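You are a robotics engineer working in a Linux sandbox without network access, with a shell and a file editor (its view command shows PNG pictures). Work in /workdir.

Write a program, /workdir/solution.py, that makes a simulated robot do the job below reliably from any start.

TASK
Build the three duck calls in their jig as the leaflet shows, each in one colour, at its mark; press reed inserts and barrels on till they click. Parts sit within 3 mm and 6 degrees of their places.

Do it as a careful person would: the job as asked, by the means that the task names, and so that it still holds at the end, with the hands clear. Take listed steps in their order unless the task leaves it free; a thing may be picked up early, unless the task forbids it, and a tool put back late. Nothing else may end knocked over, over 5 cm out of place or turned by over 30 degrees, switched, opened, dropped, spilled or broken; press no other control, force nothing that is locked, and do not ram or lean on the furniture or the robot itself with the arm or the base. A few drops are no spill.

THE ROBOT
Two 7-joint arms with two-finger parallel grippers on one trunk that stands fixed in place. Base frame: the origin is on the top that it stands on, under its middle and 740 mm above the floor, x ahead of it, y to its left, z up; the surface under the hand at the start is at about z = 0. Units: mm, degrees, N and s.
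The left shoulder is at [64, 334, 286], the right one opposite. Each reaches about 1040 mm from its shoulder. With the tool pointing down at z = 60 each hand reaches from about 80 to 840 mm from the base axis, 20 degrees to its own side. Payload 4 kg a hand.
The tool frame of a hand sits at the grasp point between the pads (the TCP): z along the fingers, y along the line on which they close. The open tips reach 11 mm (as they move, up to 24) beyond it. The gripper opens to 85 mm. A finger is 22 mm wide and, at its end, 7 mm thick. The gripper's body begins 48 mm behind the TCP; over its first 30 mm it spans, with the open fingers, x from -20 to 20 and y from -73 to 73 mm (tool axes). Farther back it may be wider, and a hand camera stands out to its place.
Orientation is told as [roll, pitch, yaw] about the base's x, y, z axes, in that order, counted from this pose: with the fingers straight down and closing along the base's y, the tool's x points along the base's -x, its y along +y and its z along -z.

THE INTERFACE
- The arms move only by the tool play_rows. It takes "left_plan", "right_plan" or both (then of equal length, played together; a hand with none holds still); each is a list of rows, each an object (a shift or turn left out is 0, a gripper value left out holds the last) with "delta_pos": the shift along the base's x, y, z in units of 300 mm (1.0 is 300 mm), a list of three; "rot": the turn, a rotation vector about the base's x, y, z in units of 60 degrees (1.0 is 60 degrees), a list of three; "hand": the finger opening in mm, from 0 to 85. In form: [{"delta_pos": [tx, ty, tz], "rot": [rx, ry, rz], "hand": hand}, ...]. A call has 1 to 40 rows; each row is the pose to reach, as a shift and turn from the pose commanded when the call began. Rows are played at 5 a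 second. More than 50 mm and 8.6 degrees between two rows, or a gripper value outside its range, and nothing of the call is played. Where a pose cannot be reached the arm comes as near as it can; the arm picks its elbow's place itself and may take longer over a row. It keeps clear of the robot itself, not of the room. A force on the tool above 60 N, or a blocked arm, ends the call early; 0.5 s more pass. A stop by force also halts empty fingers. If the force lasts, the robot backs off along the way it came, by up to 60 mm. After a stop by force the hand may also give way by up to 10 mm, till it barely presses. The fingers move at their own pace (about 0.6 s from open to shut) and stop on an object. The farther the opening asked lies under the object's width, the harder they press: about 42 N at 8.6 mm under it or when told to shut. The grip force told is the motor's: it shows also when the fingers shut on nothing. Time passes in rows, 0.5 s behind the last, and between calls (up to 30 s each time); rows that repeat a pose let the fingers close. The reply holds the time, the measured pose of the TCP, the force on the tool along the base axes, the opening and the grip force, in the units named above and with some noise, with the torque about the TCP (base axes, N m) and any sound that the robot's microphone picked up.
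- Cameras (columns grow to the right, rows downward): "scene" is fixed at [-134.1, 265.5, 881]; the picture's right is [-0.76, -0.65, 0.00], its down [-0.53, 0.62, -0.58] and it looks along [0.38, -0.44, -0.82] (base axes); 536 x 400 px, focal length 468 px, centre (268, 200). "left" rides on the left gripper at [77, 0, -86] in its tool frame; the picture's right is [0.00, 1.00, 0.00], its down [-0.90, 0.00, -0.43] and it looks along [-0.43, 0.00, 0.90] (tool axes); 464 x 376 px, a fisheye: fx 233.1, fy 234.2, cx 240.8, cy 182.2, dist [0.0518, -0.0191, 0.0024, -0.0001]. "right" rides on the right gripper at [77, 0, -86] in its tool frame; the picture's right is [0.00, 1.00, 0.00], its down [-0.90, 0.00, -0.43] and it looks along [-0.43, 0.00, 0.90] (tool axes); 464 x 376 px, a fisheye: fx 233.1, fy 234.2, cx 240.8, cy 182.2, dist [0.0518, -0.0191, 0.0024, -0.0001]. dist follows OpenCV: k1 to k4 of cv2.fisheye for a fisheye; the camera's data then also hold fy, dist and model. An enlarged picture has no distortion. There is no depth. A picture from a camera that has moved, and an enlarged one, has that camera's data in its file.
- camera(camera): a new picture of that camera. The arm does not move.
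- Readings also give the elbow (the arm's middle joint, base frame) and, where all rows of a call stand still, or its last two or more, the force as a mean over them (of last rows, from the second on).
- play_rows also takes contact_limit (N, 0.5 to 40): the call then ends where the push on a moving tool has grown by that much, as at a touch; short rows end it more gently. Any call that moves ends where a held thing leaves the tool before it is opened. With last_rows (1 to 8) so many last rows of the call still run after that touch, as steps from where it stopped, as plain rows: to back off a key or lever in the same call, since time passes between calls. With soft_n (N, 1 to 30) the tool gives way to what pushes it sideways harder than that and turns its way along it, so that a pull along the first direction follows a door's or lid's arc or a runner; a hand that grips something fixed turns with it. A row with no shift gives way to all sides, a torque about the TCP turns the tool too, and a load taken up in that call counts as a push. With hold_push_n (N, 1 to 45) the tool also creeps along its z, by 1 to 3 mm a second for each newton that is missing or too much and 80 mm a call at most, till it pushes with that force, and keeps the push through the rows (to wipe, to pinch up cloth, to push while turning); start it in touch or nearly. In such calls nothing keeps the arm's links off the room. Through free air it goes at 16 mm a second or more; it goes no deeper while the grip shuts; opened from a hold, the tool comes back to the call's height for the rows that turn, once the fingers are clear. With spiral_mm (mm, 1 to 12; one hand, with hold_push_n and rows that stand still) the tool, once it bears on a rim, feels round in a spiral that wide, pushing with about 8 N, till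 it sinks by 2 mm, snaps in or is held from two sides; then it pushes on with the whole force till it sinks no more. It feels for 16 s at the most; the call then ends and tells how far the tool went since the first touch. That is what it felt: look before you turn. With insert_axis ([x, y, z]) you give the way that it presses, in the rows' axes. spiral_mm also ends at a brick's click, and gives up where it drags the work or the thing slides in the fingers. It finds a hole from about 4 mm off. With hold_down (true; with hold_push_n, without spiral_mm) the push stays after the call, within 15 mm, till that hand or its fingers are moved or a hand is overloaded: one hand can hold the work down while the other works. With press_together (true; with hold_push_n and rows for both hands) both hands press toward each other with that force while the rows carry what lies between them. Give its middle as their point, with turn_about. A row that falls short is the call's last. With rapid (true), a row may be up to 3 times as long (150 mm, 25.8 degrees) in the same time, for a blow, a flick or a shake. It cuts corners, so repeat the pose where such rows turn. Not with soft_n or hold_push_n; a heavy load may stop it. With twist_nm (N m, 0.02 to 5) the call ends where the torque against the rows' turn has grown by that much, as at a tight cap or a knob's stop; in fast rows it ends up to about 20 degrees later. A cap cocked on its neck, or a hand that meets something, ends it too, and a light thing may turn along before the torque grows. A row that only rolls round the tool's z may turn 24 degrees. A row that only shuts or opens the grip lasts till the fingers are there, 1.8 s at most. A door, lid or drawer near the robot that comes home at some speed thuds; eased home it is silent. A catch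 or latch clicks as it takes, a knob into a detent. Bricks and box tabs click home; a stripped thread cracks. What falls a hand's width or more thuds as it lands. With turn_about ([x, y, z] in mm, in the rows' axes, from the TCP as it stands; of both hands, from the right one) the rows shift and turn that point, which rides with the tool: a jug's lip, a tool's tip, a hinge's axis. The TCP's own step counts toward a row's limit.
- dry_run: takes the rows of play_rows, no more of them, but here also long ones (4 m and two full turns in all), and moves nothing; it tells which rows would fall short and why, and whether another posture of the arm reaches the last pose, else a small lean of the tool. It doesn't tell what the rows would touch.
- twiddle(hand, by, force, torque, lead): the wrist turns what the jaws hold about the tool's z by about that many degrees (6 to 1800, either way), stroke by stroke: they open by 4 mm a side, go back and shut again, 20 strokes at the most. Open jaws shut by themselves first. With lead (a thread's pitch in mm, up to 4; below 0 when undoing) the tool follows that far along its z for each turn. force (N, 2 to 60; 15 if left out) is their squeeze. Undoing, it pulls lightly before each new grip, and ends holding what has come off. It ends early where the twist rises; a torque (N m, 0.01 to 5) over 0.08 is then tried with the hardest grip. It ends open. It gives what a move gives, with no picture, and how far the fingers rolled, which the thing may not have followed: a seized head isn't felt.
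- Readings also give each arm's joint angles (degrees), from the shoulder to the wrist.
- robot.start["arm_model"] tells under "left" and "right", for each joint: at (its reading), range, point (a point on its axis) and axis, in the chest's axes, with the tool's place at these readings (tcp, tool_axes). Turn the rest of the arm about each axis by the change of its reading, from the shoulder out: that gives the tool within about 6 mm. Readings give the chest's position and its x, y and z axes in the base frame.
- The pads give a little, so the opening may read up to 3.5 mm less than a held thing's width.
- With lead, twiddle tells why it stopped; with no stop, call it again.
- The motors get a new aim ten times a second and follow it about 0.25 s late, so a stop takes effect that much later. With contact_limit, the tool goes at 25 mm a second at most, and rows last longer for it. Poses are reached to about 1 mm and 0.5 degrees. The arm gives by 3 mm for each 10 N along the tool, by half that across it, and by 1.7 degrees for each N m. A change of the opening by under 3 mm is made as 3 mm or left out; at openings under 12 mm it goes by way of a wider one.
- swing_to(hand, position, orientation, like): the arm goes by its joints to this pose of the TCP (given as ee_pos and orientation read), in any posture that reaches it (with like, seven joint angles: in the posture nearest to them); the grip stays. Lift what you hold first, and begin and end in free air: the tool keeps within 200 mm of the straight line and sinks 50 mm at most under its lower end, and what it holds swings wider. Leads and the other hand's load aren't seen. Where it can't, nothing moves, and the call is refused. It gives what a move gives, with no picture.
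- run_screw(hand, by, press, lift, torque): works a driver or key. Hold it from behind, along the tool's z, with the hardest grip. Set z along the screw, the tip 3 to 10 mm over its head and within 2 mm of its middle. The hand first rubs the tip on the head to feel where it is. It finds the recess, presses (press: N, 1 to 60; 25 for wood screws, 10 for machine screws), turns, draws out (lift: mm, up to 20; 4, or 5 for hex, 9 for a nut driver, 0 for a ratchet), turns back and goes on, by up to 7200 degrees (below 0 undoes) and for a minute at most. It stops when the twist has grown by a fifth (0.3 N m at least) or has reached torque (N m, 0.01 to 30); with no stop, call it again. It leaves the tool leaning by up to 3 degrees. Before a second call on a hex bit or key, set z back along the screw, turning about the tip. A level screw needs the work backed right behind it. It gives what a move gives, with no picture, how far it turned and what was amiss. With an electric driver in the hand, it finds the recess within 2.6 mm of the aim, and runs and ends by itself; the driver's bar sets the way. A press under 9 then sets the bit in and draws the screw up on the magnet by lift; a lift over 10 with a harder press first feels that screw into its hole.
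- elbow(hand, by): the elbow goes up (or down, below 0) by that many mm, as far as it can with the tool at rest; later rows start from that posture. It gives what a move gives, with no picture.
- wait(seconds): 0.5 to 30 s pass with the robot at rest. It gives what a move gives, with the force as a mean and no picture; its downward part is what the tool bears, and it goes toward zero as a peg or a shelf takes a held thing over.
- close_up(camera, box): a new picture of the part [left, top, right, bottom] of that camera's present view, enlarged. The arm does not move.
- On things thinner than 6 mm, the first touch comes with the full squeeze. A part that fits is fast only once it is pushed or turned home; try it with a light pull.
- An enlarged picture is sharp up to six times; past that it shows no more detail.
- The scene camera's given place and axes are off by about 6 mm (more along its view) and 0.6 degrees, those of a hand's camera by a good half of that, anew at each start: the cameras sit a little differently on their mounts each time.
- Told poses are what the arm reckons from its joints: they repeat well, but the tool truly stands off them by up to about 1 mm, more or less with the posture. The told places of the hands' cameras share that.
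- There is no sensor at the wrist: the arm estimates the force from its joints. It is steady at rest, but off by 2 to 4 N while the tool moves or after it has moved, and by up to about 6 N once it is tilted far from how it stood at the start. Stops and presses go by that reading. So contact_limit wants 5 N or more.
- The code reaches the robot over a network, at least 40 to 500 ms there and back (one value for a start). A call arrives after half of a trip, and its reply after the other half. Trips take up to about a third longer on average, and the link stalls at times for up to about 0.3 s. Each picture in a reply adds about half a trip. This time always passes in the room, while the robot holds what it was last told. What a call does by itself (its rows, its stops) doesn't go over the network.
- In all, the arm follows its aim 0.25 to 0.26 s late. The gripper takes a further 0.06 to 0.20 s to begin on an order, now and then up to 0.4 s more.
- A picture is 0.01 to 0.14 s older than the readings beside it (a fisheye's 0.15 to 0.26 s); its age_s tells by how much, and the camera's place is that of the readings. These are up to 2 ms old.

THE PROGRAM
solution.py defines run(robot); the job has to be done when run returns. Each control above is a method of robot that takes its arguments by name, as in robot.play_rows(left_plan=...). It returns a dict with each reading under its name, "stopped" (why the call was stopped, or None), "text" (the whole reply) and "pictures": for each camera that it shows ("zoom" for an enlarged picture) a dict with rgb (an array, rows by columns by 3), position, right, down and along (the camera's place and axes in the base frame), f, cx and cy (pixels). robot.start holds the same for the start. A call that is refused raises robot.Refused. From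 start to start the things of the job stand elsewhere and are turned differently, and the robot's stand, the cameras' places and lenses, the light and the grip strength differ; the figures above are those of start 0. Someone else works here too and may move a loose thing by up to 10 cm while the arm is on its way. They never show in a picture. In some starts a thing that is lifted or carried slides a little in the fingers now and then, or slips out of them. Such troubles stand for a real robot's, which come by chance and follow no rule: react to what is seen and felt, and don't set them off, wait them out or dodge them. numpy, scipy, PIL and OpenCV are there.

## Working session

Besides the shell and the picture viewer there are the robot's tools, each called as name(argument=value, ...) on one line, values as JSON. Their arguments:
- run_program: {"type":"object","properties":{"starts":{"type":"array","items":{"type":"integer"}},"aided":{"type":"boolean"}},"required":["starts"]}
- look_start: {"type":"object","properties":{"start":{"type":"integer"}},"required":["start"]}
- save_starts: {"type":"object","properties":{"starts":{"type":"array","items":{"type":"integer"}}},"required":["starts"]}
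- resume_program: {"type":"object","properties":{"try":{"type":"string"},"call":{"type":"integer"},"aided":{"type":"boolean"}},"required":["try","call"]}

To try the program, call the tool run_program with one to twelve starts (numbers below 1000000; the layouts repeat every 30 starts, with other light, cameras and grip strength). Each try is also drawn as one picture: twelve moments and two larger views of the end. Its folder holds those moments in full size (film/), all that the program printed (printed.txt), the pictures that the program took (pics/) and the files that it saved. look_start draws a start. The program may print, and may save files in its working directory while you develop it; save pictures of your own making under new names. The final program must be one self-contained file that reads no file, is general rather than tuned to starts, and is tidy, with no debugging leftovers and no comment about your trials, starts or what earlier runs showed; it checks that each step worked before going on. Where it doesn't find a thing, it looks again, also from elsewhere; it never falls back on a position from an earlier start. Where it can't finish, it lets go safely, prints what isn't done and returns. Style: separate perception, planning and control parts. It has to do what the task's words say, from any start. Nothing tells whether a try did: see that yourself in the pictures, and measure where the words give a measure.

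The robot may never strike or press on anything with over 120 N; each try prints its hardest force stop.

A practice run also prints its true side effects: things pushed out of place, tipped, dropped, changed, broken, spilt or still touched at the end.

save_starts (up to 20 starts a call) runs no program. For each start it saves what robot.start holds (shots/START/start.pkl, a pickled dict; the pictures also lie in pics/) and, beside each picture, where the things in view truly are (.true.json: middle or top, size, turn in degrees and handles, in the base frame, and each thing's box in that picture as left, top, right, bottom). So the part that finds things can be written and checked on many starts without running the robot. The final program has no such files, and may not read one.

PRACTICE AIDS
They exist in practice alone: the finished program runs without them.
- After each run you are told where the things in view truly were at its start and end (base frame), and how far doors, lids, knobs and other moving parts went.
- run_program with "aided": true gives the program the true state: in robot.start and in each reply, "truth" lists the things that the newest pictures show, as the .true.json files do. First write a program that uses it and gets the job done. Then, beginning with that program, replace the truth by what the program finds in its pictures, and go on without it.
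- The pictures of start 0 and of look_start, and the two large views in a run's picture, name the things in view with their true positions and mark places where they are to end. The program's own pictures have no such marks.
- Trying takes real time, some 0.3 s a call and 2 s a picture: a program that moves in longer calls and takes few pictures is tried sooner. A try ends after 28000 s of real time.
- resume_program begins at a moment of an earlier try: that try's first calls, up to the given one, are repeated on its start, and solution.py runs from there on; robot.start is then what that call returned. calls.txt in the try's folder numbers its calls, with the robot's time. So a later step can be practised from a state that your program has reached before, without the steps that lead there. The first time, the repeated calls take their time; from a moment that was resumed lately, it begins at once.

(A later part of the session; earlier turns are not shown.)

```bash
cd /workdir && sed -n 1,420p solution.py
```

```text
"""Build three duck calls in their jig: bells, brass bands, reed inserts, barrels.

Perception fits models of the things to pictures from the hands' cameras and keeps a Scene.
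Planning picks a hand, a grip and a route for a part in that scene. Control plays the plans,
checks each step by sight, touch and sound, and takes stock anew after any trouble.

Lengths are in mm, angles in degrees and forces in N. A pose is a 4 x 4 matrix in the base frame;
most helpers also take stacks of them.
"""
import copy
import itertools
from dataclasses import dataclass, replace

import cv2
import numpy as np
from scipy.optimize import least_squares
from scipy.spatial.transform import Rotation

# ======================================================================================
# Geometry
# ======================================================================================

X, Y, Z = np.eye(3)
DOWN = np.diag([-1.0, 1.0, -1.0, 1.0])


def unit(v):
    return v / (np.linalg.norm(v, axis=-1, keepdims=True) + 1e-12)


def wrap(degrees):
    return (np.asarray(degrees) + 180.0) % 360.0 - 180.0


def heading(v):
    return np.degrees(np.arctan2(v[..., 1], v[..., 0]))


def angle_between(a, b):
    return np.degrees(np.arccos(np.clip((unit(a) * unit(b)).sum(-1), -1, 1)))


def shift(v):
    v = np.asarray(v, float)
    pose = np.tile(np.eye(4), v.shape[:-1] + (1, 1))
    pose[..., :3, 3] = v
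    return pose


def turn(axis, degrees):
    a = np.radians(np.asarray(degrees, float))[..., None, None]
    k = np.zeros((4, 4))
    k[:3, :3] = np.cross(np.eye(3), axis)
    return np.eye(4) + np.sin(a) * k + (1 - np.cos(a)) * (k @ k)


def twist(rotvec):
    rotvec = np.asarray(rotvec, float)
    pose = shift(np.zeros_like(rotvec))
    pose[..., :3, :3] = Rotation.from_rotvec(rotvec.reshape(-1, 3), degrees=True).as_matrix().reshape(rotvec.shape + (3,))
    return pose


def pose_from(position, axes):
    pose = shift(position)
    pose[:3, :3] = Rotation.from_matrix(np.transpose(axes)).as_matrix()
    return pose


def rotvec_between(a, b):
    """The turn about the base's axes that takes the axes of pose a to those of pose b."""
    delta = b[..., :3, :3] @ np.swapaxes(a[..., :3, :3], -1, -2)
    return Rotation.from_matrix(delta.reshape(-1, 3, 3)).as_rotvec(degrees=True).reshape(delta.shape[:-1])


def inverse(pose):
    return np.linalg.inv(pose)


def origin(pose):
    return pose[..., :3, 3]


def axis_of(pose):
    return pose[..., :3, 2]


def placed(pose, points):
    return points @ np.swapaxes(pose[..., :3, :3], -1, -2) + pose[..., None, :3, 3]


def local(pose, points):
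    return (points - origin(pose)) @ pose[:3, :3]


def moved_to(pose, position):
    pose = pose.copy()
    pose[..., :3, 3] = position
    return pose


def at_height(pose, z):
    return shift((z - origin(pose)[..., 2])[..., None] * Z) @ pose


def blend(a, b, t):
    return moved_to(twist(t * rotvec_between(a, b)) @ a, (1 - t) * origin(a) + t * origin(b))


def tool_pose(position, roll=0.0, pitch=0.0, yaw=0.0):
    return shift(position) @ turn(Z, yaw) @ turn(Y, pitch) @ turn(X, roll) @ DOWN


def tool_angles(pose):
    return Rotation.from_matrix((pose @ DOWN)[:3, :3]).as_euler("xyz", degrees=True)


def level_axes(tool):
    """Upright axes with y along the line on which the fingers close."""
    return turn(Z, heading(tool[:3, 1]) - 90)


def box_distance(points, low, high):
    gap = np.maximum(np.asarray(low) - points, points - np.asarray(high))
    return np.linalg.norm(np.maximum(gap, 0), axis=-1) + np.minimum(gap.max(-1), 0)


def cylinder_distance(points, radius, length):
    across = np.hypot(points[..., 0], points[..., 1]) - radius
    along = np.maximum(-points[..., 2], points[..., 2] - length)
    return np.hypot(np.maximum(across, 0), np.maximum(along, 0)) + np.minimum(np.maximum(across, along), 0)


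def rod_distance(points, start, end, radius):
    start, span = np.asarray(start, float), np.subtract(end, start)
    t = np.clip((points - start) @ span / (span @ span), 0, 1)
    return np.linalg.norm(points - start - t[..., None] * span, axis=-1) - radius


# ======================================================================================
# Models: the robot
# ======================================================================================

SIDES = ("left", "right")
PAD_HALF_WIDTH = 11.0
# The mast between the arms, as rods (start, end, radius).
MAST = (((0, 0, -50), (0, 0, 10), 50), ((0, 0, 0), (0, 0, 110), 32), ((-100, 0, 108), (50, 0, 108), 38),
        ((0, 0, 120), (-160, 0, 720), 22), ((-160, 0, 720), (-110, 0, 840), 70))
# Palm, wrist and camera, as spheres (x, y, z, radius) in the tool frame.
BEHIND_FINGERS = np.array([
    (0, -16, -70, 23), (0, 16, -70, 23), (0, 0, -110, 42), (0, 0, -150, 42), (0, 0, -190, 42),
    (0, 0, -230, 44), (0, 0, -270, 50), (77, 0, -103, 22), (52, 0, -118, 12), (-42, 0, -107, 24),
    (56, -30, -156, 23), (56, 0, -156, 23), (56, 30, -156, 23)], float)


def fingertip(opening):
    """How far beyond the TCP the fingers end."""
    swing = np.arcsin((opening / 2 - 4.8) / 57.1)
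    return 23.7 - 52.3 * (1 - np.cos(swing))


def hand_spheres(opening):
    """The hand as spheres (x, y, z, radius) in the tool frame."""
    tip, half = fingertip(opening), opening / 2
    finger = [(x, half + 3.5, tip - back, 4) for x in (-7, 0, 7) for back in (4, 13, 22, 31)]
    finger += [(0, half + 7, tip - back, 6.5) for back in (17, 28)]
    knuckle = np.array([0, half + 11, tip - 48, 14])
    crank = np.array([0, 47 + 0.07 * opening, -58 - 0.26 * opening, 15])
    finger = np.vstack([finger, knuckle, (knuckle + crank) / 2, crank, (0, half / 2 + 10, -52, 19)])
    return np.vstack([finger, finger * (1, -1, 1, 1), BEHIND_FINGERS])


def rod_spheres(rods):
    """Centres and radii of spheres along rods (start, end, radius)."""
    rows = [(*np.add(start, t * np.subtract(end, start)), radius) for start, end, radius in rods
            for t in np.linspace(0, 1, int(1.5 * np.linalg.norm(np.subtract(end, start)) / radius) + 2)]
    return np.array(rows)[:, :3], np.array(rows)[:, 3]


class ArmModel:
    """Kinematics of one arm, for stacks of postures."""

    def __init__(self, side, start):
        told = start["arm_model"][side]
        self.side = side
        self.outward = 1.0 if side == "left" else -1.0
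        self.limits = np.array(told["range"], float)
        self.points = np.array(told["point"], float) + start["chest position"]
        self.axes = unit(np.array(told["axis"], float))
        self.tool = pose_from(np.add(told["tcp"], start["chest position"]), told["tool_axes"])
        self.points, self.axes, self.tool = self.chain(-np.array(told["at"], float))
        self.shoulder = self.points[1]
        self.upper, self.fore, self.hand = np.diff([*self.points[[1, 3, 5], 2], self.tool[2, 3]])

    def chain(self, q):
        """The joints' points and axes, and the tool's pose."""
        pose = np.tile(np.eye(4), q.shape[:-1] + (1, 1))
        points, axes = [], []
        for i, (point, axis) in enumerate(zip(self.points, self.axes)):
            points.append(pose[..., :3, :3] @ point + origin(pose))
            axes.append(pose[..., :3, :3] @ axis)
            joint = turn(axis, q[..., i])
            joint[..., :3, 3] = point - joint[..., :3, :3] @ point
            pose = pose @ joint
        return np.stack(points, -2), np.stack(axes, -2), pose @ self.tool

    def pose(self, q):
        return self.chain(q)[2]

    def wrist(self, pose):
        """From the shoulder to the wrist."""
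        return origin(pose) - self.hand * axis_of(pose) - self.shoulder

    def raised(self, pose, z):
        """The pose at another height, drawn towards the shoulder where the arm would be nearly stretched."""
        pose = at_height(pose, z)
        out, up = self.wrist(pose) * (1, 1, 0), self.wrist(pose)[..., 2]
        excess = np.linalg.norm(out, axis=-1) - np.sqrt(np.maximum((0.91 * (self.upper + self.fore)) ** 2 - up ** 2, 0))
        return shift(-np.maximum(excess, 0)[..., None] * unit(out)) @ pose

    def follow(self, q, goal, rounds=2):
        """The smallest change of the joints that brings the tool to a nearby goal, as rows do it."""
        for _ in range(rounds):
            points, axes, pose = self.chain(q)
            columns = np.concatenate([np.cross(axes, origin(pose)[..., None, :] - points) / 1000, axes], -1)
            error = np.concatenate([(origin(goal) - origin(pose)) / 1000, np.radians(rotvec_between(pose, goal))], -1)
            gram = np.swapaxes(columns, -1, -2) @ columns + 1e-4 * np.eye(6)
            q = q + np.degrees(columns @ np.linalg.solve(gram, error[..., None]))[..., 0]
        return q

    def track(self, q, path):
        """The postures along paths (paths, steps, 4, 4) that begin at the postures q."""
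        postures = []
        for step in range(path.shape[1]):
            q = self.follow(q, path[:, step])
            postures.append(q)
        return np.stack(postures, 1)

    def solve(self, goal, swivel):
        """The elbow-up posture that reaches each goal with the elbow swung aside by swivel."""
        upper, fore, wrist = self.upper, self.fore, self.wrist(goal)
        reach = np.clip(np.linalg.norm(wrist, axis=-1, keepdims=True), upper - fore + 1, upper + fore - 1)
        ahead = unit(wrist)
        aside = unit(np.cross(Z, ahead))
        along = (upper ** 2 - fore ** 2 + reach ** 2) / (2 * reach)
        angle = np.radians(swivel)[..., None]
        raised = np.cos(angle) * np.cross(ahead, aside) + np.sin(angle) * aside
        elbow = along * ahead + np.sqrt(upper ** 2 - along ** 2) * raised
        frame, q = np.tile(np.eye(4), goal.shape[:-2] + (1, 1)), []
        for link, near in ((elbow, heading(wrist)), (wrist - elbow, None), (axis_of(goal), None)):
            link = np.einsum("...ji,...j->...i", frame[..., :3, :3], link)
            spin, bend = heading(link), angle_between(link, Z)
            if near is not None:
                back = np.abs(wrap(spin - near)) > 100
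                spin, bend = wrap(spin + 180 * back), np.where(back, -bend, bend)
            frame = frame @ turn(Z, spin) @ turn(Y, bend)
            q += [spin, bend]
        q.append(heading((inverse(frame) @ goal @ inverse(self.tool))[..., :3, 0]))
        q = np.stack(q, -1) * np.sign(self.axes.sum(1))
        return wrap(self.follow(q, goal, rounds=3))

    def slack(self, q):
        """Degrees left before the nearest joint limit."""
        return np.minimum(q - self.limits[:, 0], self.limits[:, 1] - q).min(-1)

    def link_spheres(self, q):
        """Centres and radii of spheres that cover the upper arm and the forearm."""
        points = self.chain(q)[0]
        shoulder, elbow, wrist = (points[..., i, None, :] for i in (1, 3, 5))
        upper = shoulder + np.linspace(0, 1, 8)[:, None] * (elbow - shoulder)
        fore = elbow + np.linspace(0, 1, 7)[1:, None] * (wrist - elbow)
        return np.concatenate([upper, fore], -2), np.array([72, 62, 54, 52, 52, 54, 60, 68, 56, 50, 48, 48, 52, 58.0])

    def rods(self, q):
        """The whole arm as rods (start, end, radius), its fixed foot first."""
        points, _, pose = self.chain(q)
        foot = self.points[0] * (1, 1, 0)
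        return [(foot, foot + self.shoulder[2] * Z, 50), (points[1] - 10 * Z, points[1] + 10 * Z, 70),
                (points[1], points[3], 62), (points[3], points[5], 60), (points[5], origin(pose) - 60 * axis_of(pose), 90)]


# ======================================================================================
# Models: the things of the job
# ======================================================================================

COLOURS = ("orange", "green", "white")


def circle(centre, radius, count=40):
    """Points and tangents of a level circle."""
    a = np.linspace(0, 2 * np.pi, count, endpoint=False)
    return centre + radius * np.c_[np.cos(a), np.sin(a), 0 * a], np.c_[-np.sin(a), np.cos(a), 0 * a]


def segment(start, end, count):
    """Points and tangents of a straight edge, without its very ends."""
    start, span = np.asarray(start, float), np.subtract(end, start)
    return start + np.linspace(0.08, 0.92, count)[:, None] * span, np.tile(unit(span), (count, 1))


def rectangle(low, high, z, spacing):
    corners = np.array([(low[0], low[1], z), (high[0], low[1], z), (high[0], high[1], z), (low[0], high[1], z)])
    return [segment(a, b, int(np.linalg.norm(b - a) / spacing) + 2) for a, b in zip(corners, np.roll(corners, -1, 0))]


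def joined(edges):
    return tuple(np.vstack(part) for part in zip(*edges))


def lattice(xs, ys, zs):
    return np.stack(np.meshgrid(xs, ys, zs, indexing="ij"), -1).reshape(-1, 3).astype(float)


class Lathe:
    """A body that is round about its z axis, from an outline of (radius, z).

    rims are its sharp circles, cores are circles that show its colour from any side, and
    its sides are round up to round_to.
    """

    def __init__(self, outline, rims, cores, round_to=np.inf):
        self.radii, self.heights = np.array(outline, float).T
        self.radius, self.length = self.radii.max(), self.heights.max()
        self.middle = self.length / 2 * Z
        self.corners = lattice(*[(-self.radius, self.radius)] * 2, (0, self.length))
        self.hull = np.vstack([circle(z * Z, r, 12)[0] for r, z in outline])
        self.rims = joined([circle(z * Z, r) for r, z in rims])
        self.core = np.vstack([circle(z * Z, r, 8)[0] for r, z in cores])
        self.patches = {"own": np.vstack([circle(z * Z, self.radius_at(z), 10)[0] for _, z in cores])}
        z = np.arange(0.75, min(self.length, round_to), 1.0)
        r, slope = self.radius_at(z), (self.radius_at(z + 0.3) - self.radius_at(z - 0.3)) / 0.6
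        self.sides = np.c_[r, z, slope][np.abs(slope) < 0.6].T

    def radius_at(self, z):
        return np.interp(z, self.heights, self.radii)

    def distance(self, points):
        return cylinder_distance(points, self.radius, self.length)

    def depth(self, points):
        """Roughly how far the points lie inside the body."""
        z = points[..., 2]
        return np.minimum(self.radius_at(z) - np.hypot(points[..., 0], points[..., 1]), np.minimum(z, self.length - z))

    def edges(self, eye):
        """Points and tangents of the rims, and of the sides where the eye's rays graze them."""
        r, z, slope = self.sides
        cosine = (r + slope * (eye[2] - z)) / (np.hypot(eye[0], eye[1]) + 1e-6)
        r, z, slope, cosine = (v[np.abs(cosine) < 0.9] for v in (r, z, slope, cosine))
        edges = [self.rims]
        for sign in (-1, 1):
            a = np.arctan2(eye[1], eye[0]) + sign * np.arccos(cosine)
            radial = np.c_[np.cos(a), np.sin(a), 0 * a]
            edges.append((r[:, None] * radial + z[:, None] * Z, unit(slope[:, None] * radial + Z)))
        return joined(edges)

    def surround(self, poses, eye, margin=3.5):
        """For each pose, four groups of points that are seen just outside the body."""
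        axis = axis_of(poses)
        sight = unit(eye - placed(poses, self.middle[None])[:, 0])
        side = unit(np.cross(axis, sight) + 1e-6 * poses[:, :3, 0])
        onward, front = np.cross(sight, side), np.cross(side, axis)
        front = front * np.where((front * onward).sum(-1, keepdims=True) < 0, -1, 1)
        t, a = np.linspace(0, 1, 5)[:, None, None], np.radians(np.linspace(30, 150, 5))[:, None, None]
        groups = [t * self.length * axis + sign * (self.radius + margin) * side for sign in (-1, 1)]
        groups += [z * axis + np.cos(a) * (self.radius + margin) * side
                   + sign * np.sin(a) * (self.radius * front + margin * onward)
                   for z, sign in ((0, -1), (self.length, 1))]
        return origin(poses)[:, None, None] + np.moveaxis(np.array(groups), 2, 0)


class ReedInsert(Lathe):
    """A round stem and collar under a half-round tone board. The reed and the cork face -x."""
    CORK = ((-5.4, -5.2, 28), (-1.4, 5.2, 40.8))

    def __init__(self):
        super().__init__(outline=[(4.7, 0), (6.2, 2.5), (6.2, 22), (8, 22), (8, 28), (7.4, 28), (7.4, 60), (5, 70)],
                         rims=[(4.7, 0), (8, 22), (8, 28)],
                         cores=[(3.5, 4), (3.5, 11), (3.5, 18), (5, 25), (3, 40), (3, 56)], round_to=60)
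        arc, tangents = (v[:12] @ turn(Z, 82.5)[:3, :3] * (4.3, 5, 1) for v in circle(0, 1, 24))
        lines = [(arc + (1.6, 0, 70), unit(tangents)), segment((1.6, -5, 70), (1.6, 5, 70), 14),
                 segment((-1, -6, 68), (-1, 6, 68), 20),
                 *rectangle(*self.CORK, 40.8, 1), segment((-5.4, -5, 28), (-5.4, 5, 28), 8)]
        for side in (-1, 1):
            lines += [segment((0, 7.4 * side, 28), (0, 7.4 * side, 60), 16),
                      segment((0, 7.4 * side, 60), (1.6, 5 * side, 70), 10),
                      segment((-5.4, 5.2 * side, 28), (-5.4, 5.2 * side, 40.8), 10),
                      segment((-1, 6.2 * side, 41), (-1, 6.2 * side, 68), 16)]
        self.lines = joined(lines)
        a, z = np.meshgrid(np.radians(np.linspace(-70, 70, 5)), (32, 38, 44, 50, 56))
        self.patches = {
            "own": np.vstack([np.c_[7.4 * np.cos(a.ravel()), 7.4 * np.sin(a.ravel()), z.ravel()],
                              *(circle(z * Z, 6.2, 8)[0] for z in (6, 12, 18))]),
            "reed": lattice((-1,), (-3.5, 0, 3.5), (47, 52, 57, 62)),
            "cork": np.vstack([lattice((-5.4,), (-3, 0, 3), (31, 34, 37)), lattice((-3.5,), (-3, 0, 3), (40.8,)),
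                               lattice((-3.5,), (-5.2, 5.2), (31, 34, 37))])}

    def depth(self, points):
        board = np.minimum(super().depth(points), np.maximum(points[..., 0], 28 - points[..., 2]))
        return np.maximum(board, -box_distance(points, *self.CORK))

    def edges(self, eye):
        points, tangents = super().edges(eye)
        round_side = (points[:, 2] <= 28) | (points[:, 0] > 1)
        return joined([(points[round_side], tangents[round_side]), self.lines])


class Box:
    def __init__(self, low, high):
        self.low, self.high = np.array(low, float), np.array(high, float)
        self.corners = lattice(*zip(low, high))
        self.hull = lattice(*np.linspace(low, high, 8).T)
        self.middle = (self.low + self.high) / 2

    def distance(self, points):
        return box_distance(points, self.low, self.high)

    def depth(self, points):
        return np.minimum(points - self.low, self.high - points).min(-1)
```

run_program(starts=[146,147,148,149,150,151,152,153,154,155,156,157])

```text
start 146: the program ran to its end; ended at 1376 s after 694 calls; force stops 0; side effects: none; picture: runs/049_start146/film.png
truly, at the start (base frame, mm): orange call bell middle [550.0, 319.0, 37.0], turned 136.0 degrees; brass band middle [385.0, 186.0, 7.0], turned 39.0 degrees; green call bell middle [331.0, 38.0, 37.0], turned -122.0 degrees; brass band middle [66.0, -99.0, 7.0], turned -75.0 degrees; white call bell middle [173.0, 108.0, 37.0], turned 58.0 degrees; brass band middle [278.0, -194.0, 7.0], turned 48.0 degrees; orange reed insert middle [204.0, 264.0, 39.0], turned -112.0 degrees; orange call barrel middle [287.0, -278.0, 16.0], turned -156.0 degrees; green reed insert middle [221.0, 308.0, 39.0], turned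 -112.0 degrees; green call barrel middle [309.0, 153.0, 16.0], turned -97.0 degrees; white reed insert middle [239.0, 353.0, 39.0], turned -112.0 degrees; white call barrel middle [311.0, -48.0, 16.0], turned -94.0 degrees; duck call set leaflet middle [556.0, 19.0, 133.0], turned -89.0 degrees; reed block middle [221.0, 308.0, 10.0], turned -112.0 degrees
truly, at the end (base frame, mm): orange call bell middle [259.0, 121.0, 45.0], turned 136.0 degrees; brass band middle [258.0, 121.0, 63.0], turned 41.0 degrees; green call bell middle [257.0, 36.0, 45.0], turned -122.0 degrees; brass band middle [257.0, -50.0, 63.0], turned -75.0 degrees; white call bell middle [257.0, -50.0, 45.0], turned 58.0 degrees; orange reed insert middle [259.0, 121.0, 95.0], turned -90.0 degrees; green reed insert middle [257.0, 36.0, 95.0], turned -89.0 degrees; green call barrel middle [257.0, 36.0, 105.0], turned -169.0 degrees; white reed insert middle [257.0, -50.0, 95.0], turned -90.0 degrees; white call barrel middle [258.0, -50.0, 105.0], turned -164.0 degrees

start 147: the program ran to its end; ended at 1536 s after 724 calls; force stops 0; side effects: none; picture: runs/049_start147/film.png
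truly, at the start (base frame, mm): orange call bell middle [452.0, 415.0, 37.0], turned 141.0 degrees; brass band middle [218.0, 41.0, 7.0], turned 121.0 degrees; green call bell middle [439.0, 532.0, 37.0], turned -33.0 degrees; brass band middle [119.0, -216.0, 7.0], turned -127.0 degrees; white call bell middle [96.0, 217.0, 37.0], turned -168.0 degrees; brass band middle [332.0, -259.0, 7.0], turned -67.0 degrees; orange reed insert middle [355.0, 269.0, 39.0], turned -79.0 degrees; orange call barrel middle [375.0, -145.0, 16.0], turned -62.0 degrees; green reed insert middle [346.0, 316.0, 39.0], turned -79.0 degrees; green call barrel middle [198.0, -196.0, 16.0], turned -125.0 degrees; white reed insert middle [337.0, 363.0, 39.0], turned -79.0 degrees; white call barrel middle [500.0, 39.0, 16.0], turned -136.0 degrees; reed block middle [346.0, 316.0, 10.0], turned -79.0 degrees; duck call set leaflet middle [660.0, 65.0, 133.0], turned -90.0 degrees
truly, at the end (base frame, mm): orange call bell middle [358.0, 170.0, 45.0], turned 140.0 degrees; brass band middle [358.0, 170.0, 63.0], turned 122.0 degrees; green call bell middle [359.0, 85.0, 45.0], turned -35.0 degrees; brass band middle [359.0, -1.0, 63.0], turned -128.0 degrees; white call bell middle [359.0, -1.0, 45.0], turned -168.0 degrees; brass band middle [359.0, 85.0, 63.0], turned -68.0 degrees; orange reed insert middle [358.0, 170.0, 95.0], turned -88.0 degrees; orange call barrel middle [358.0, 170.0, 105.0], turned -179.0 degrees; green reed insert middle [359.0, 85.0, 95.0], turned -89.0 degrees; green call barrel middle [359.0, 85.0, 105.0], turned 170.0 degrees; white reed insert middle [359.0, -1.0, 95.0], turned -91.0 degrees; white call barrel middle [359.0, -1.0, 105.0], turned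 -151.0 degrees
green call: the left hand ended 337 mm short: stopped in row 1 (left hand): the held thing left the tool; the commanded pose is now the measured one

start 148: the program ran to its end; ended at 996 s after 588 calls; force stops 0; side effects: none; picture: runs/049_start148/film.png
truly, at the start (base frame, mm): orange call bell middle [407.0, 49.0, 37.0], turned 123.0 degrees; brass band middle [173.0, -149.0, 7.0], turned 165.0 degrees; green call bell middle [94.0, 66.0, 37.0], turned 104.0 degrees; brass band middle [190.0, -91.0, 7.0], turned 158.0 degrees; white call bell middle [388.0, 240.0, 37.0], turned -61.0 degrees; brass band middle [388.0, -227.0, 7.0], turned 123.0 degrees; orange reed insert middle [310.0, 192.0, 39.0], turned -86.0 degrees; orange call barrel middle [448.0, -328.0, 16.0], turned -119.0 degrees; green reed insert middle [306.0, 240.0, 39.0], turned -86.0 degrees; green call barrel middle [419.0, -113.0, 16.0], turned 95.0 degrees; white reed insert middle [302.0, 288.0, 39.0], turned -86.0 degrees; white call barrel middle [286.0, -285.0, 16.0], turned 69.0 degrees; duck call set leaflet middle [612.0, -22.0, 133.0], turned -91.0 degrees; reed block middle [306.0, 240.0, 10.0], turned -86.0 degrees
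truly, at the end (base frame, mm): orange call bell middle [307.0, 69.0, 45.0], turned 124.0 degrees; brass band middle [308.0, -16.0, 63.0], turned 165.0 degrees; green call bell middle [308.0, -16.0, 45.0], turned 104.0 degrees; brass band middle [307.0, 69.0, 63.0], turned 160.0 degrees; white call bell middle [308.0, -101.0, 45.0], turned -61.0 degrees; brass band middle [309.0, -101.0, 63.0], turned 121.0 degrees; orange reed insert middle [307.0, 69.0, 95.0], turned -91.0 degrees; orange call barrel middle [307.0, 69.0, 105.0], turned -179.0 degrees; green reed insert middle [308.0, -16.0, 95.0], turned -90.0 degrees; green call barrel middle [308.0, -16.0, 105.0], turned -180.0 degrees; white reed insert middle [308.0, -101.0, 95.0], turned -90.0 degrees; white call barrel middle [308.0, -101.0, 105.0], turned 180.0 degrees

start 149: the program ran to its end; ended at 1244 s after 650 calls; force stops 0; side effects: none; picture: runs/049_start149/film.png
truly, at the start (base frame, mm): orange call bell middle [475.0, -89.0, 37.0], turned 143.0 degrees; brass band middle [485.0, -185.0, 7.0], turned 110.0 degrees; green call bell middle [236.0, 355.0, 37.0], turned 10.0 degrees; brass band middle [215.0, 2.0, 7.0], turned 2.0 degrees; white call bell middle [248.0, 198.0, 37.0], turned -91.0 degrees; brass band middle [367.0, -385.0, 7.0], turned 41.0 degrees; orange reed insert middle [438.0, 26.0, 39.0], turned -88.0 degrees; orange call barrel middle [84.0, -475.0, 16.0], turned 118.0 degrees; green reed insert middle [437.0, 74.0, 39.0], turned -88.0 degrees; green call barrel middle [186.0, -147.0, 16.0], turned 159.0 degrees; white reed insert middle [435.0, 122.0, 39.0], turned -88.0 degrees; white call barrel middle [451.0, -295.0, 16.0],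 turned -88.0 degrees; reed block middle [437.0, 74.0, 10.0], turned -88.0 degrees; duck call set leaflet middle [637.0, -163.0, 133.0], turned -87.0 degrees
truly, at the end (base frame, mm): orange call bell middle [358.0, -30.0, 45.0], turned 143.0 degrees; brass band middle [358.0, -116.0, 63.0], turned 108.0 degrees; green call bell middle [358.0, -116.0, 45.0], turned 9.0 degrees; brass band middle [359.0, -30.0, 63.0], turned 1.0 degrees; white call bell middle [358.0, -200.0, 45.0], turned -90.0 degrees; brass band middle [359.0, -201.0, 63.0], turned 72.0 degrees; orange reed insert middle [358.0, -30.0, 95.0], turned -89.0 degrees; orange call barrel middle [358.0, -29.0, 105.0], turned 139.0 degrees; green reed insert middle [358.0, -116.0, 95.0], turned -89.0 degrees; green call barrel middle [358.0, -116.0, 105.0], turned -169.0 degrees; white reed insert middle [358.0, -200.0, 95.0], turned -90.0 degrees; white call barrel middle [359.0, -200.0, 105.0], turned -60.0 degrees

start 150: the program ran to its end; ended at 1361 s after 636 calls; force stops 0; side effects: none; picture: runs/049_start150/film.png
truly, at the start (base frame, mm): orange call bell middle [394.0, 133.0, 37.0], turned -175.0 degrees; brass band middle [351.0, -440.0, 7.0], turned 71.0 degrees; green call bell middle [289.0, -55.0, 37.0], turned -111.0 degrees; brass band middle [407.0, -283.0, 7.0], turned 12.0 degrees; white call bell middle [252.0, 248.0, 37.0], turned 63.0 degrees; brass band middle [174.0, -183.0, 7.0], turned -117.0 degrees; orange reed insert middle [462.0, 67.0, 39.0], turned -95.0 degrees; orange call barrel middle [182.0, -281.0, 16.0], turned -69.0 degrees; green reed insert middle [466.0, 115.0, 39.0], turned -95.0 degrees; green call barrel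 middle [216.0, -407.0, 16.0], turned -87.0 degrees; white reed insert middle [470.0, 163.0, 39.0], turned -95.0 degrees; white call barrel middle [158.0, -46.0, 16.0], turned 30.0 degrees; reed block middle [466.0, 115.0, 10.0], turned -95.0 degrees; duck call set leaflet middle [617.0, -88.0, 133.0], turned -88.0 degrees
truly, at the end (base frame, mm): orange call bell middle [358.0, -31.0, 45.0], turned -175.0 degrees; brass band middle [359.0, -200.0, 63.0], turned 101.0 degrees; green call bell middle [358.0, -115.0, 45.0], turned -111.0 degrees; brass band middle [358.0, -116.0, 63.0], turned 12.0 degrees; white call bell middle [358.0, -200.0, 45.0], turned 64.0 degrees; brass band middle [359.0, -31.0, 63.0], turned -116.0 degrees; orange reed insert middle [358.0, -31.0, 95.0], turned -89.0 degrees; orange call barrel middle [358.0, -31.0, 105.0], turned 135.0 degrees; green reed insert middle [358.0, -115.0, 95.0], turned -90.0 degrees; green call barrel middle [358.0, -116.0, 105.0], turned -60.0 degrees; white reed insert middle [358.0, -200.0, 95.0], turned -90.0 degrees; white call barrel middle [358.0, -200.0, 105.0], turned 179.0 degrees

start 151: the program ran to its end; ended at 2467 s after 1172 calls; force stops 0; side effects: none; picture: runs/049_start151/film.png
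truly, at the start (base frame, mm): orange call bell middle [346.0, 249.0, 37.0], turned -67.0 degrees; brass band middle [369.0, -484.0, 7.0], turned 30.0 degrees; green call bell middle [93.0, 166.0, 37.0], turned 180.0 degrees; brass band middle [512.0, -337.0, 7.0], turned 89.0 degrees; white call bell middle [177.0, -120.0, 37.0], turned -1.0 degrees; brass band middle [285.0, -433.0, 7.0], turned 63.0 degrees; orange reed insert middle [312.0, 65.0, 39.0], turned -61.0 degrees; orange call barrel middle [61.0, -477.0, 16.0], turned 85.0 degrees; green reed insert middle [289.0, 108.0, 39.0], turned -61.0 degrees; green call barrel middle [415.0, -204.0, 16.0], turned 70.0 degrees; white reed insert middle [266.0, 150.0, 39.0], turned -61.0 degrees; white call barrel middle [367.0, -145.0, 16.0], turned -103.0 degrees; duck call set leaflet middle [577.0, -61.0, 133.0], turned -93.0 degrees; reed block middle [289.0, 108.0, 10.0], turned -61.0 degrees
truly, at the end (base frame, mm): orange call bell middle [309.0, -81.0, 45.0], turned -68.0 degrees; brass band middle [309.0, -251.0, 63.0], turned 8.0 degrees; green call bell middle [308.0, -165.0, 45.0], turned 180.0 degrees; brass band middle [309.0, -81.0, 63.0], turned 89.0 degrees; white call bell middle [309.0, -251.0, 45.0], turned -2.0 degrees; brass band middle [308.0, -165.0, 63.0], turned 62.0 degrees; orange reed insert middle [309.0, -81.0, 95.0], turned -90.0 degrees; orange call barrel middle [309.0, -81.0, 105.0], turned 72.0 degrees; green reed insert middle [308.0, -165.0, 95.0], turned -91.0 degrees; green call barrel middle [308.0, -166.0, 105.0], turned 180.0 degrees; white reed insert middle [309.0, -251.0, 95.0], turned -91.0 degrees; white call barrel middle [309.0, -251.0, 105.0], turned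 -72.0 degrees
white call: the fingers met something on the way to the white barrel
white call: the fingers met something on the way to the white barrel
white call: the fingers met something on the way to the white barrel
white call: the fingers met something on the way to the white barrel

start 152: the program ran to its end; ended at 3314 s after 1629 calls; force stops 0; side effects: none; picture: runs/049_start152/film.png
truly, at the start (base frame, mm): orange call bell middle [225.0, 161.0, 37.0], turned 54.0 degrees; brass band middle [381.0, -145.0, 7.0], turned -44.0 degrees; green call bell middle [272.0, -63.0, 37.0], turned -178.0 degrees; brass band middle [425.0, -207.0, 7.0], turned 0.0 degrees; white call bell middle [489.0, 94.0, 37.0], turned -109.0 degrees; brass band middle [103.0, -235.0, 7.0], turned 124.0 degrees; orange reed insert middle [484.0, 314.0, 39.0], turned -84.0 degrees; orange call barrel middle [478.0, -309.0, 16.0], turned -115.0 degrees; green reed insert middle [480.0, 362.0, 39.0], turned -84.0 degrees; green call barrel middle [492.0, 39.0, 16.0], turned -4.0 degrees; white reed insert middle [475.0, 409.0, 39.0], turned -84.0 degrees; white call barrel middle [376.0, -318.0, 16.0], turned -78.0 degrees; reed block middle [480.0, 362.0, 10.0], turned -84.0 degrees; duck call set leaflet middle [659.0, 85.0, 133.0], turned -90.0 degrees
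truly, at the end (base frame, mm): orange call bell middle [357.0, 171.0, 45.0], turned 16.0 degrees; brass band middle [357.0, 171.0, 63.0], turned -44.0 degrees; green call bell middle [358.0, 85.0, 45.0], turned -108.0 degrees; brass band middle [359.0, 86.0, 63.0], turned -7.0 degrees; white call bell middle [357.0, 0.0, 45.0], turned -149.0 degrees; brass band middle [357.0, 1.0, 63.0], turned 85.0 degrees; orange reed insert middle [357.0, 171.0, 95.0], turned -90.0 degrees; orange call barrel middle [358.0, 171.0, 105.0], turned -176.0 degrees; green reed insert middle [358.0, 85.0, 95.0], turned -90.0 degrees; green call barrel middle [358.0, 85.0, 105.0], turned 165.0 degrees; white reed insert middle [357.0, 0.0, 95.0], turned -90.0 degrees; white call barrel middle [357.0, 0.0, 105.0], turned -180.0 degrees
orange call: the right hand ended 125 mm short: stopped in row 4 (right hand): the held thing left the tool; the commanded pose is now the measured one
orange call: the fingers met something on the way to the orange bell
orange call: the fingers met something on the way to the orange bell
green call: the left hand ended 0 mm short: stopped in row 3 (left hand): the held thing left the tool; the commanded pose is now the measured one
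white call: the left hand ended 191 mm short: stopped in row 19 (left hand): the held thing left the tool; the commanded pose is now the measured one
green call: the green barrel isn't between the fingers

start 153: the program ran to its end; ended at 1164 s after 594 calls; force stops 0; side effects: none; picture: runs/049_start153/film.png
truly, at the start (base frame, mm): orange call bell middle [452.0, 101.0, 37.0], turned 103.0 degrees; brass band middle [355.0, -195.0, 7.0], turned -92.0 degrees; green call bell middle [369.0, 422.0, 37.0], turned 46.0 degrees; brass band middle [217.0, -31.0, 7.0], turned 116.0 degrees; white call bell middle [194.0, 245.0, 37.0], turned 0.0 degrees; brass band middle [196.0, -350.0, 7.0], turned -81.0 degrees; orange reed insert middle [342.0, 198.0, 39.0], turned -88.0 degrees; orange call barrel middle [367.0, -295.0, 16.0], turned 85.0 degrees; green reed insert middle [340.0, 245.0, 39.0], turned -88.0 degrees; green call barrel middle [448.0, -135.0, 16.0], turned -172.0 degrees; white reed insert middle [338.0, 293.0, 39.0], turned -88.0 degrees; white call barrel middle [171.0, -209.0, 16.0], turned 16.0 degrees; duck call set leaflet middle [660.0, -40.0, 133.0], turned -91.0 degrees; reed block middle [340.0, 245.0, 10.0], turned -88.0 degrees
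truly, at the end (base frame, mm): orange call bell middle [358.0, 70.0, 45.0], turned 103.0 degrees; brass band middle [358.0, -14.0, 63.0], turned -93.0 degrees; green call bell middle [358.0, -14.0, 45.0], turned 46.0 degrees; brass band middle [358.0, 70.0, 63.0], turned 115.0 degrees; white call bell middle [358.0, -101.0, 45.0], turned 1.0 degrees; brass band middle [358.0, -101.0, 63.0], turned -79.0 degrees; orange reed insert middle [358.0, 70.0, 95.0], turned -90.0 degrees; orange call barrel middle [358.0, 70.0, 105.0], turned 60.0 degrees; green reed insert middle [358.0, -14.0, 95.0], turned -91.0 degrees; green call barrel middle [357.0, -15.0, 105.0], turned -150.0 degrees; white reed insert middle [358.0, -101.0, 95.0], turned -89.0 degrees; white call barrel middle [358.0, -100.0, 105.0], turned 180.0 degrees

start 154: the program ran to its end; ended at 1216 s after 625 calls; force stops 0; side effects: none; picture: runs/049_start154/film.png
truly, at the start (base frame, mm): orange call bell middle [126.0, 180.0, 37.0], turned -2.0 degrees; brass band middle [499.0, -34.0, 7.0], turned -80.0 degrees; green call bell middle [324.0, 313.0, 37.0], turned -63.0 degrees; brass band middle [268.0, -302.0, 7.0], turned 70.0 degrees; white call bell middle [480.0, 33.0, 37.0], turned 73.0 degrees; brass band middle [156.0, -280.0, 7.0], turned -166.0 degrees; orange reed insert middle [493.0, 218.0, 39.0], turned -102.0 degrees; orange call barrel middle [137.0, 26.0, 16.0], turned -14.0 degrees; green reed insert middle [502.0, 265.0, 39.0], turned -102.0 degrees; green call barrel middle [278.0, -198.0, 16.0], turned -114.0 degrees; white reed insert middle [512.0, 312.0, 39.0], turned -102.0 degrees; white call barrel middle [455.0, -168.0, 16.0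], turned 66.0 degrees; reed block middle [502.0, 265.0, 10.0], turned -102.0 degrees; duck call set leaflet middle [661.0, 31.0, 133.0], turned -90.0 degrees
truly, at the end (base frame, mm): orange call bell middle [358.0, 120.0, 45.0], turned -2.0 degrees; brass band middle [358.0, 120.0, 63.0], turned -79.0 degrees; green call bell middle [357.0, 35.0, 45.0], turned -62.0 degrees; brass band middle [357.0, 35.0, 63.0], turned 71.0 degrees; white call bell middle [358.0, -51.0, 45.0], turned 74.0 degrees; brass band middle [358.0, -51.0, 63.0], turned -166.0 degrees; orange reed insert middle [358.0, 120.0, 95.0], turned -89.0 degrees; orange call barrel middle [358.0, 120.0, 105.0], turned 179.0 degrees; green reed insert middle [357.0, 35.0, 95.0], turned -90.0 degrees; green call barrel middle [357.0, 35.0, 105.0], turned 165.0 degrees; white reed insert middle [358.0, -51.0, 95.0], turned -90.0 degrees; white call barrel middle [358.0, -51.0, 105.0], turned -150.0 degrees

start 155: the program ran to its end; ended at 1380 s after 708 calls; force stops 0; side effects: none; picture: runs/049_start155/film.png
truly, at the start (base frame, mm): orange call bell middle [189.0, 133.0, 37.0], turned 0.0 degrees; brass band middle [281.0, -134.0, 7.0], turned 82.0 degrees; green call bell middle [74.0, 72.0, 37.0], turned -12.0 degrees; brass band middle [417.0, 21.0, 7.0], turned 76.0 degrees; white call bell middle [153.0, 32.0, 37.0], turned -80.0 degrees; brass band middle [309.0, -280.0, 7.0], turned 158.0 degrees; orange reed insert middle [415.0, 166.0, 39.0], turned -90.0 degrees; orange call barrel middle [168.0, -145.0, 16.0], turned 56.0 degrees; green reed insert middle [415.0, 214.0, 39.0], turned -90.0 degrees; green call barrel middle [231.0, 38.0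, 16.0], turned -108.0 degrees; white reed insert middle [414.0, 262.0, 39.0], turned -90.0 degrees; white call barrel middle [211.0, -402.0, 16.0], turned -84.0 degrees; duck call set leaflet middle [578.0, 36.0, 133.0], turned -93.0 degrees; reed block middle [415.0, 214.0, 10.0], turned -90.0 degrees
truly, at the end (base frame, mm): orange call bell middle [308.0, 121.0, 45.0], turned 0.0 degrees; brass band middle [307.0, 35.0, 63.0], turned 81.0 degrees; green call bell middle [307.0, 35.0, 45.0], turned -12.0 degrees; brass band middle [308.0, 121.0, 63.0], turned 75.0 degrees; white call bell middle [307.0, -50.0, 45.0], turned -80.0 degrees; brass band middle [308.0, -50.0, 63.0], turned 159.0 degrees; orange reed insert middle [308.0, 120.0, 95.0], turned -90.0 degrees; orange call barrel middle [308.0, 121.0, 105.0], turned 60.0 degrees; green reed insert middle [307.0, 35.0, 95.0], turned -89.0 degrees; green call barrel middle [307.0, 35.0, 105.0], turned 13.0 degrees; white reed insert middle [307.0, -50.0, 95.0], turned -90.0 degrees; white call barrel middle [307.0, -50.0, 105.0], turned -180.0 degrees
green call: the right hand ended 45 mm short: stopped in row 27 (right hand): the held thing left the tool; the commanded pose is now the measured one

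start 156: the program ran to its end; ended at 1294 s after 726 calls; force stops 0; side effects: none; picture: runs/049_start156/film.png
truly, at the start (base frame, mm): orange call bell middle [444.0, 264.0, 37.0], turned 19.0 degrees; brass band middle [268.0, -233.0, 7.0], turned 180.0 degrees; green call bell middle [393.0, 186.0, 37.0], turned 27.0 degrees; brass band middle [428.0, -332.0, 7.0], turned 146.0 degrees; white call bell middle [227.0, 223.0, 37.0], turned -48.0 degrees; brass band middle [135.0, -187.0, 7.0], turned 178.0 degrees; orange reed insert middle [237.0, 320.0, 39.0], turned -116.0 degrees; orange call barrel middle [451.0, 35.0, 16.0], turned 63.0 degrees; green reed insert middle [258.0, 363.0, 39.0], turned -116.0 degrees; green call barrel middle [164.0, -56.0, 16.0], turned 88.0 degrees; white reed insert middle [280.0, 406.0, 39.0], turned -116.0 degrees; white call barrel middle [136.0, 136.0, 16.0], turned -57.0 degrees; duck call set leaflet middle [607.0, 27.0, 133.0], turned -93.0 degrees; reed block middle [258.0, 363.0, 10.0], turned -116.0 degrees
truly, at the end (base frame, mm): orange call bell middle [309.0, 170.0, 45.0], turned 19.0 degrees; brass band middle [308.0, 84.0, 63.0], turned 180.0 degrees; green call bell middle [308.0, 84.0, 45.0], turned 26.0 degrees; brass band middle [308.0, 0.0, 63.0], turned 145.0 degrees; white call bell middle [308.0, -1.0, 45.0], turned -48.0 degrees; brass band middle [309.0, 170.0, 63.0], turned 177.0 degrees; orange reed insert middle [309.0, 170.0, 95.0], turned -90.0 degrees; orange call barrel middle [309.0, 171.0, 105.0], turned 131.0 degrees; green reed insert middle [308.0, 84.0, 95.0], turned -90.0 degrees; green call barrel middle [308.0, 84.0, 105.0], turned -109.0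 degrees; white reed insert middle [308.0, -1.0, 95.0], turned -91.0 degrees; white call barrel middle [308.0, -1.0, 105.0], turned -59.0 degrees
orange call: the orange barrel isn't where it was

start 157: the program ran to its end; ended at 1531 s after 762 calls; force stops 0; side effects: none; picture: runs/049_start157/film.png
truly, at the start (base frame, mm): orange call bell middle [378.0, 264.0, 37.0], turned -165.0 degrees; brass band middle [136.0, 140.0, 7.0], turned 7.0 degrees; green call bell middle [183.0, 503.0, 37.0], turned -132.0 degrees; brass band middle [401.0, 71.0, 7.0], turned 134.0 degrees; white call bell middle [276.0, 388.0, 37.0], turned 54.0 degrees; brass band middle [434.0, -252.0, 7.0], turned 66.0 degrees; orange reed insert middle [370.0, 347.0, 39.0], turned -94.0 degrees; orange call barrel middle [328.0, -140.0, 16.0], turned 115.0 degrees; green reed insert middle [373.0, 395.0, 39.0], turned -94.0 degrees; green call barrel middle [44.0, -191.0, 16.0], turned 110.0 degrees; white reed insert middle [376.0, 443.0, 39.0], turned -94.0 degrees; white call barrel middle [122.0, -47.0, 16.0], turned 92.0 degrees; duck call set leaflet middle [586.0, 119.0, 133.0], turned -91.0 degrees; reed block middle [373.0, 395.0, 10.0], turned -94.0 degrees
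truly, at the end (base frame, mm): orange call bell middle [308.0, 221.0, 45.0], turned -165.0 degrees; brass band middle [309.0, 136.0, 63.0], turned 7.0 degrees; green call bell middle [309.0, 135.0, 45.0], turned -132.0 degrees; brass band middle [308.0, 221.0, 63.0], turned 134.0 degrees; white call bell middle [307.0, 50.0, 45.0], turned 53.0 degrees; brass band middle [307.0, 50.0, 63.0], turned 66.0 degrees; orange reed insert middle [308.0, 221.0, 95.0], turned -90.0 degrees; orange call barrel middle [308.0, 221.0, 105.0], turned 60.0 degrees; green reed insert middle [309.0, 135.0, 95.0], turned -90.0 degrees; green call barrel middle [308.0, 136.0, 105.0], turned -165.0 degrees; white reed insert middle [307.0, 50.0, 95.0], turned -90.0 degrees; white call barrel middle [307.0, 50.0, 105.0], turned -49.0 degrees
green call: the right hand ended 316 mm short: stopped in row 2 (right hand): the held thing left the tool; the commanded pose is now the measured one
```

View /workdir/runs/049_start146/film.png

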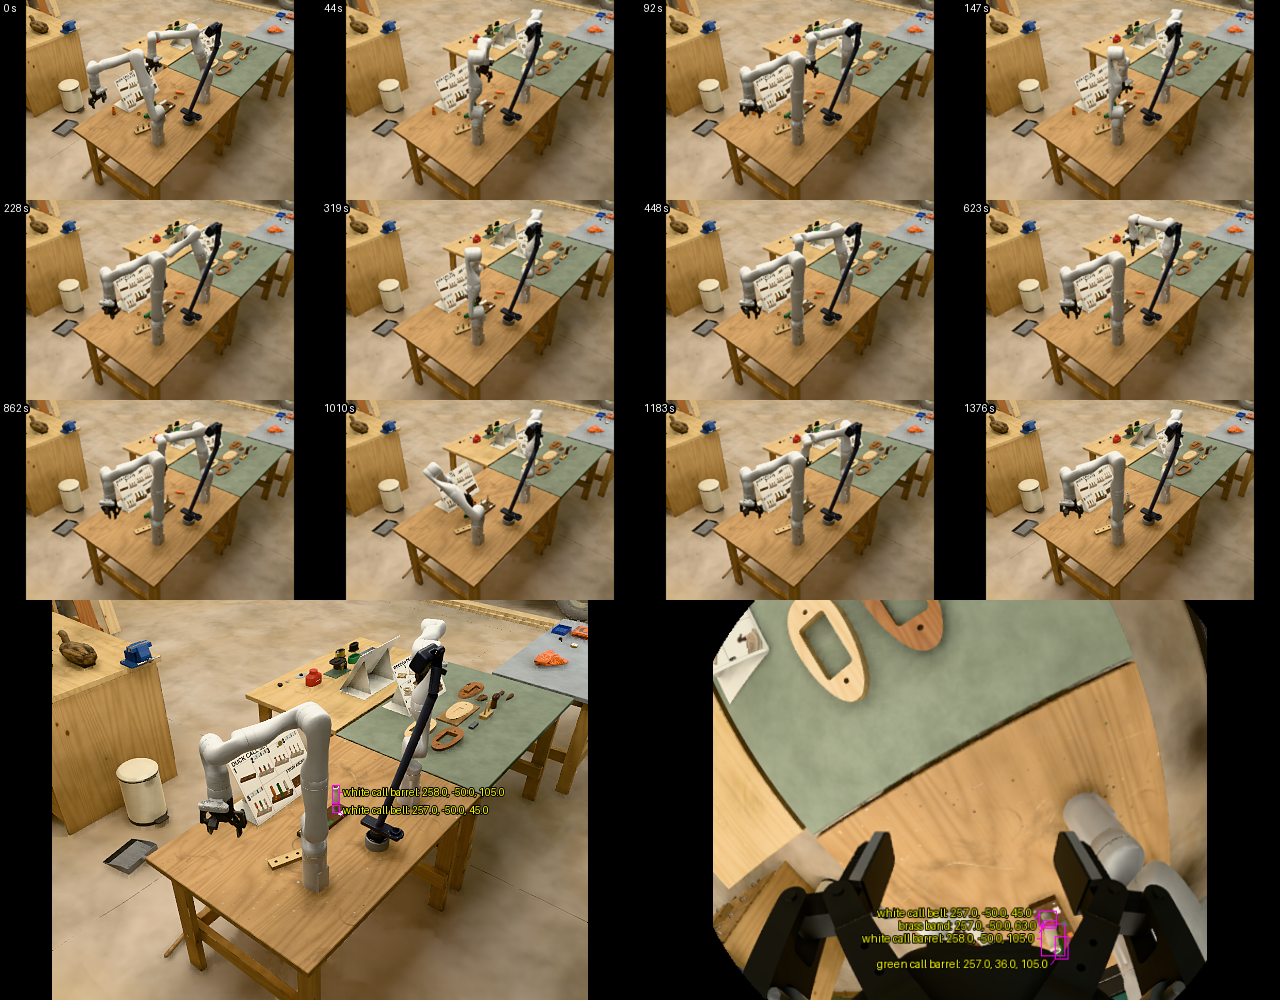

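```bash
cd /workdir; ls runs/049_start146 runs/049_start146/film; ls runs/049_start146/pics | tail -12; for s in 146 147 148 149 150 151 152 153 154 155 156 157; do echo "== $s"; cat runs/049_start$s/printed.txt | cut -c1-200 | tail -8; done; head -c 1500 runs/049_start151/calls.txt
```

```text
runs/049_start146:
calls.txt
film
film.png
pics
printed.txt
solution.py

runs/049_start146/film:
00_0s.png
01_44s.png
02_92s.png
03_147s.png
04_228s.png
05_319s.png
06_448s.png
07_623s.png
08_862s.png
09_1010s.png
10_1183s.png
11_1376s.png
737_zoom.json
737_zoom.png
738_zoom.json
738_zoom.png
739_zoom.json
739_zoom.png
741_zoom.json
741_zoom.png
742_zoom.json
742_zoom.png
743_zoom.json
743_zoom.png
== 146
== 147
green call: the left hand ended 337 mm short: stopped in row 1 (left hand): the held thing left the tool; the commanded pose is now the measured one
== 148
== 149
== 150
== 151
white call: the fingers met something on the way to the white barrel
white call: the fingers met something on the way to the white barrel
white call: the fingers met something on the way to the white barrel
white call: the fingers met something on the way to the white barrel
== 152
orange call: the right hand ended 125 mm short: stopped in row 4 (right hand): the held thing left the tool; the commanded pose is now the measured one
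orange call: the fingers met something on the way to the orange bell
orange call: the fingers met something on the way to the orange bell
green call: the left hand ended 0 mm short: stopped in row 3 (left hand): the held thing left the tool; the commanded pose is now the measured one
white call: the left hand ended 191 mm short: stopped in row 19 (left hand): the held thing left the tool; the commanded pose is now the measured one
green call: the green barrel isn't between the fingers
== 153
== 154
== 155
green call: the right hand ended 45 mm short: stopped in row 27 (right hand): the held thing left the tool; the commanded pose is now the measured one
== 156
orange call: the orange barrel isn't where it was
== 157
green call: the right hand ended 316 mm short: stopped in row 2 (right hand): the held thing left the tool; the commanded pose is now the measured one
1 0.9 s play_rows
2 1.9 s play_rows
3 7.8 s swing_to
4 13.9 s swing_to
5 19.8 s swing_to
6 25.7 s swing_to
7 27.4 s swing_to
8 28.8 s play_rows
9 29.1 s close_up
10 29.7 s close_up
11 30.1 s close_up
12 30.7 s close_up
13 31.1 s close_up
14 31.6 s close_up
15 39.6 s swing_to
16 41.0 s play_rows
17 41.4 s close_up
18 41.9 s close_up
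19 42.3 s close_up
20 42.8 s close_up
21 43.3 s close_up
22 43.8 s close_up
23 48.0 s swing_to
24 49.4 s play_rows
25 49.8 s close_up
26 50.3 s close_up
27 50.7 s close_up
28 51.2 s close_up
29 51.7 s close_up
30 52.3 s close_up
31 60.6 s swing_to
32 62.0 s play_rows
33 62.4 s close_up
34 62.9 s close_up
35 63.4 s close_up
36 63.9 s close_up
37 64.5 s close_up
38 65.0 s close_up
39 69.0 s swing_to
40 72.0 s swing_to
41 74.2 s swing_to
42 75.7 s play_rows
43 76.0 s close_up
44 76.5 s close_up
45 76.9 s close_up
46 77.4 s close_up
47 78.2 s close_up
48 78.6 s close_up
49 80.9 s swing_to
50 88.8 s swing_to
51 90.2 s play_rows
52 90.6 s close_up
53 91.1 s close_up
54 91.6 s close_up
55 92.1 s close_up
56 92.6 s close_up
57 93.1 s close_up
58 95.4 s swing_to
59 99.4 s swing_to
60 100.8 s play_rows
61 101.2 s close_up
62 101.7 s close_up
63 102.1 s close_up
64 102.6 s close_up
65 103.1 s close_up
66 103.8 s close_up
67 106.2 s swing_to
68 114.4 s swing_to
69 115.8 s play_rows
70 116.1 s close_up
71 116.6 s close_up
72 117.1 s close_up
73 117.7 s close_up
74 118.2 s close_up
75 118.7 s close_up
76 145.0 s swing_to
77 148.1 s swing_to
78 153.4 s swing_to
7
```

```bash
cd /workdir; cat > dev/lastpics.py <<'EOF'
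import sys, glob, os
from PIL import Image, ImageDraw
rows=[]
for run in sys.argv[2:]:
    fs=sorted(glob.glob(f'runs/{run}/pics/*_zoom.png'), key=lambda f:int(os.path.basename(f).split('_')[0]))[-int(sys.argv[1]):]
    ims=[]
    for f in fs:
        im=Image.open(f).convert('RGB'); im=im.resize((int(im.width*240/im.height),240)); ImageDraw.Draw(im).text((3,3),run[-3:]+' '+os.path.basename(f)[:-9],fill=(255,255,0)); ims.append(im)
    rows.append(ims)
W=max(sum(i.width for i in r) for r in rows)
out=Image.new('RGB',(W,240*len(rows)))
for k,r in enumerate(rows):
    x=0
    for im in r:
        out.paste(im,(x,240*k)); x+=im.width
out.save('/tmp/lastpics.png'); print(out.size)
EOF
python3 dev/lastpics.py 6 049_start146 049_start151 049_start152; for s in 146 147 148 149 150 151 152 153 154 155 156 157; do echo -n "$s: "; grep -c -i -E "snap|click" runs/049_start$s/calls.txt; done; grep -v -E "^[0-9]+ [0-9.]+ s [a-z_]+$" runs/049_start151/calls.txt | head -40
```

```text
(1440, 720)
146: 0
147: 0
148: 0
149: 0
150: 0
151: 0
152: 0
153: 0
154: 0
155: 0
156: 0
157: 0
```

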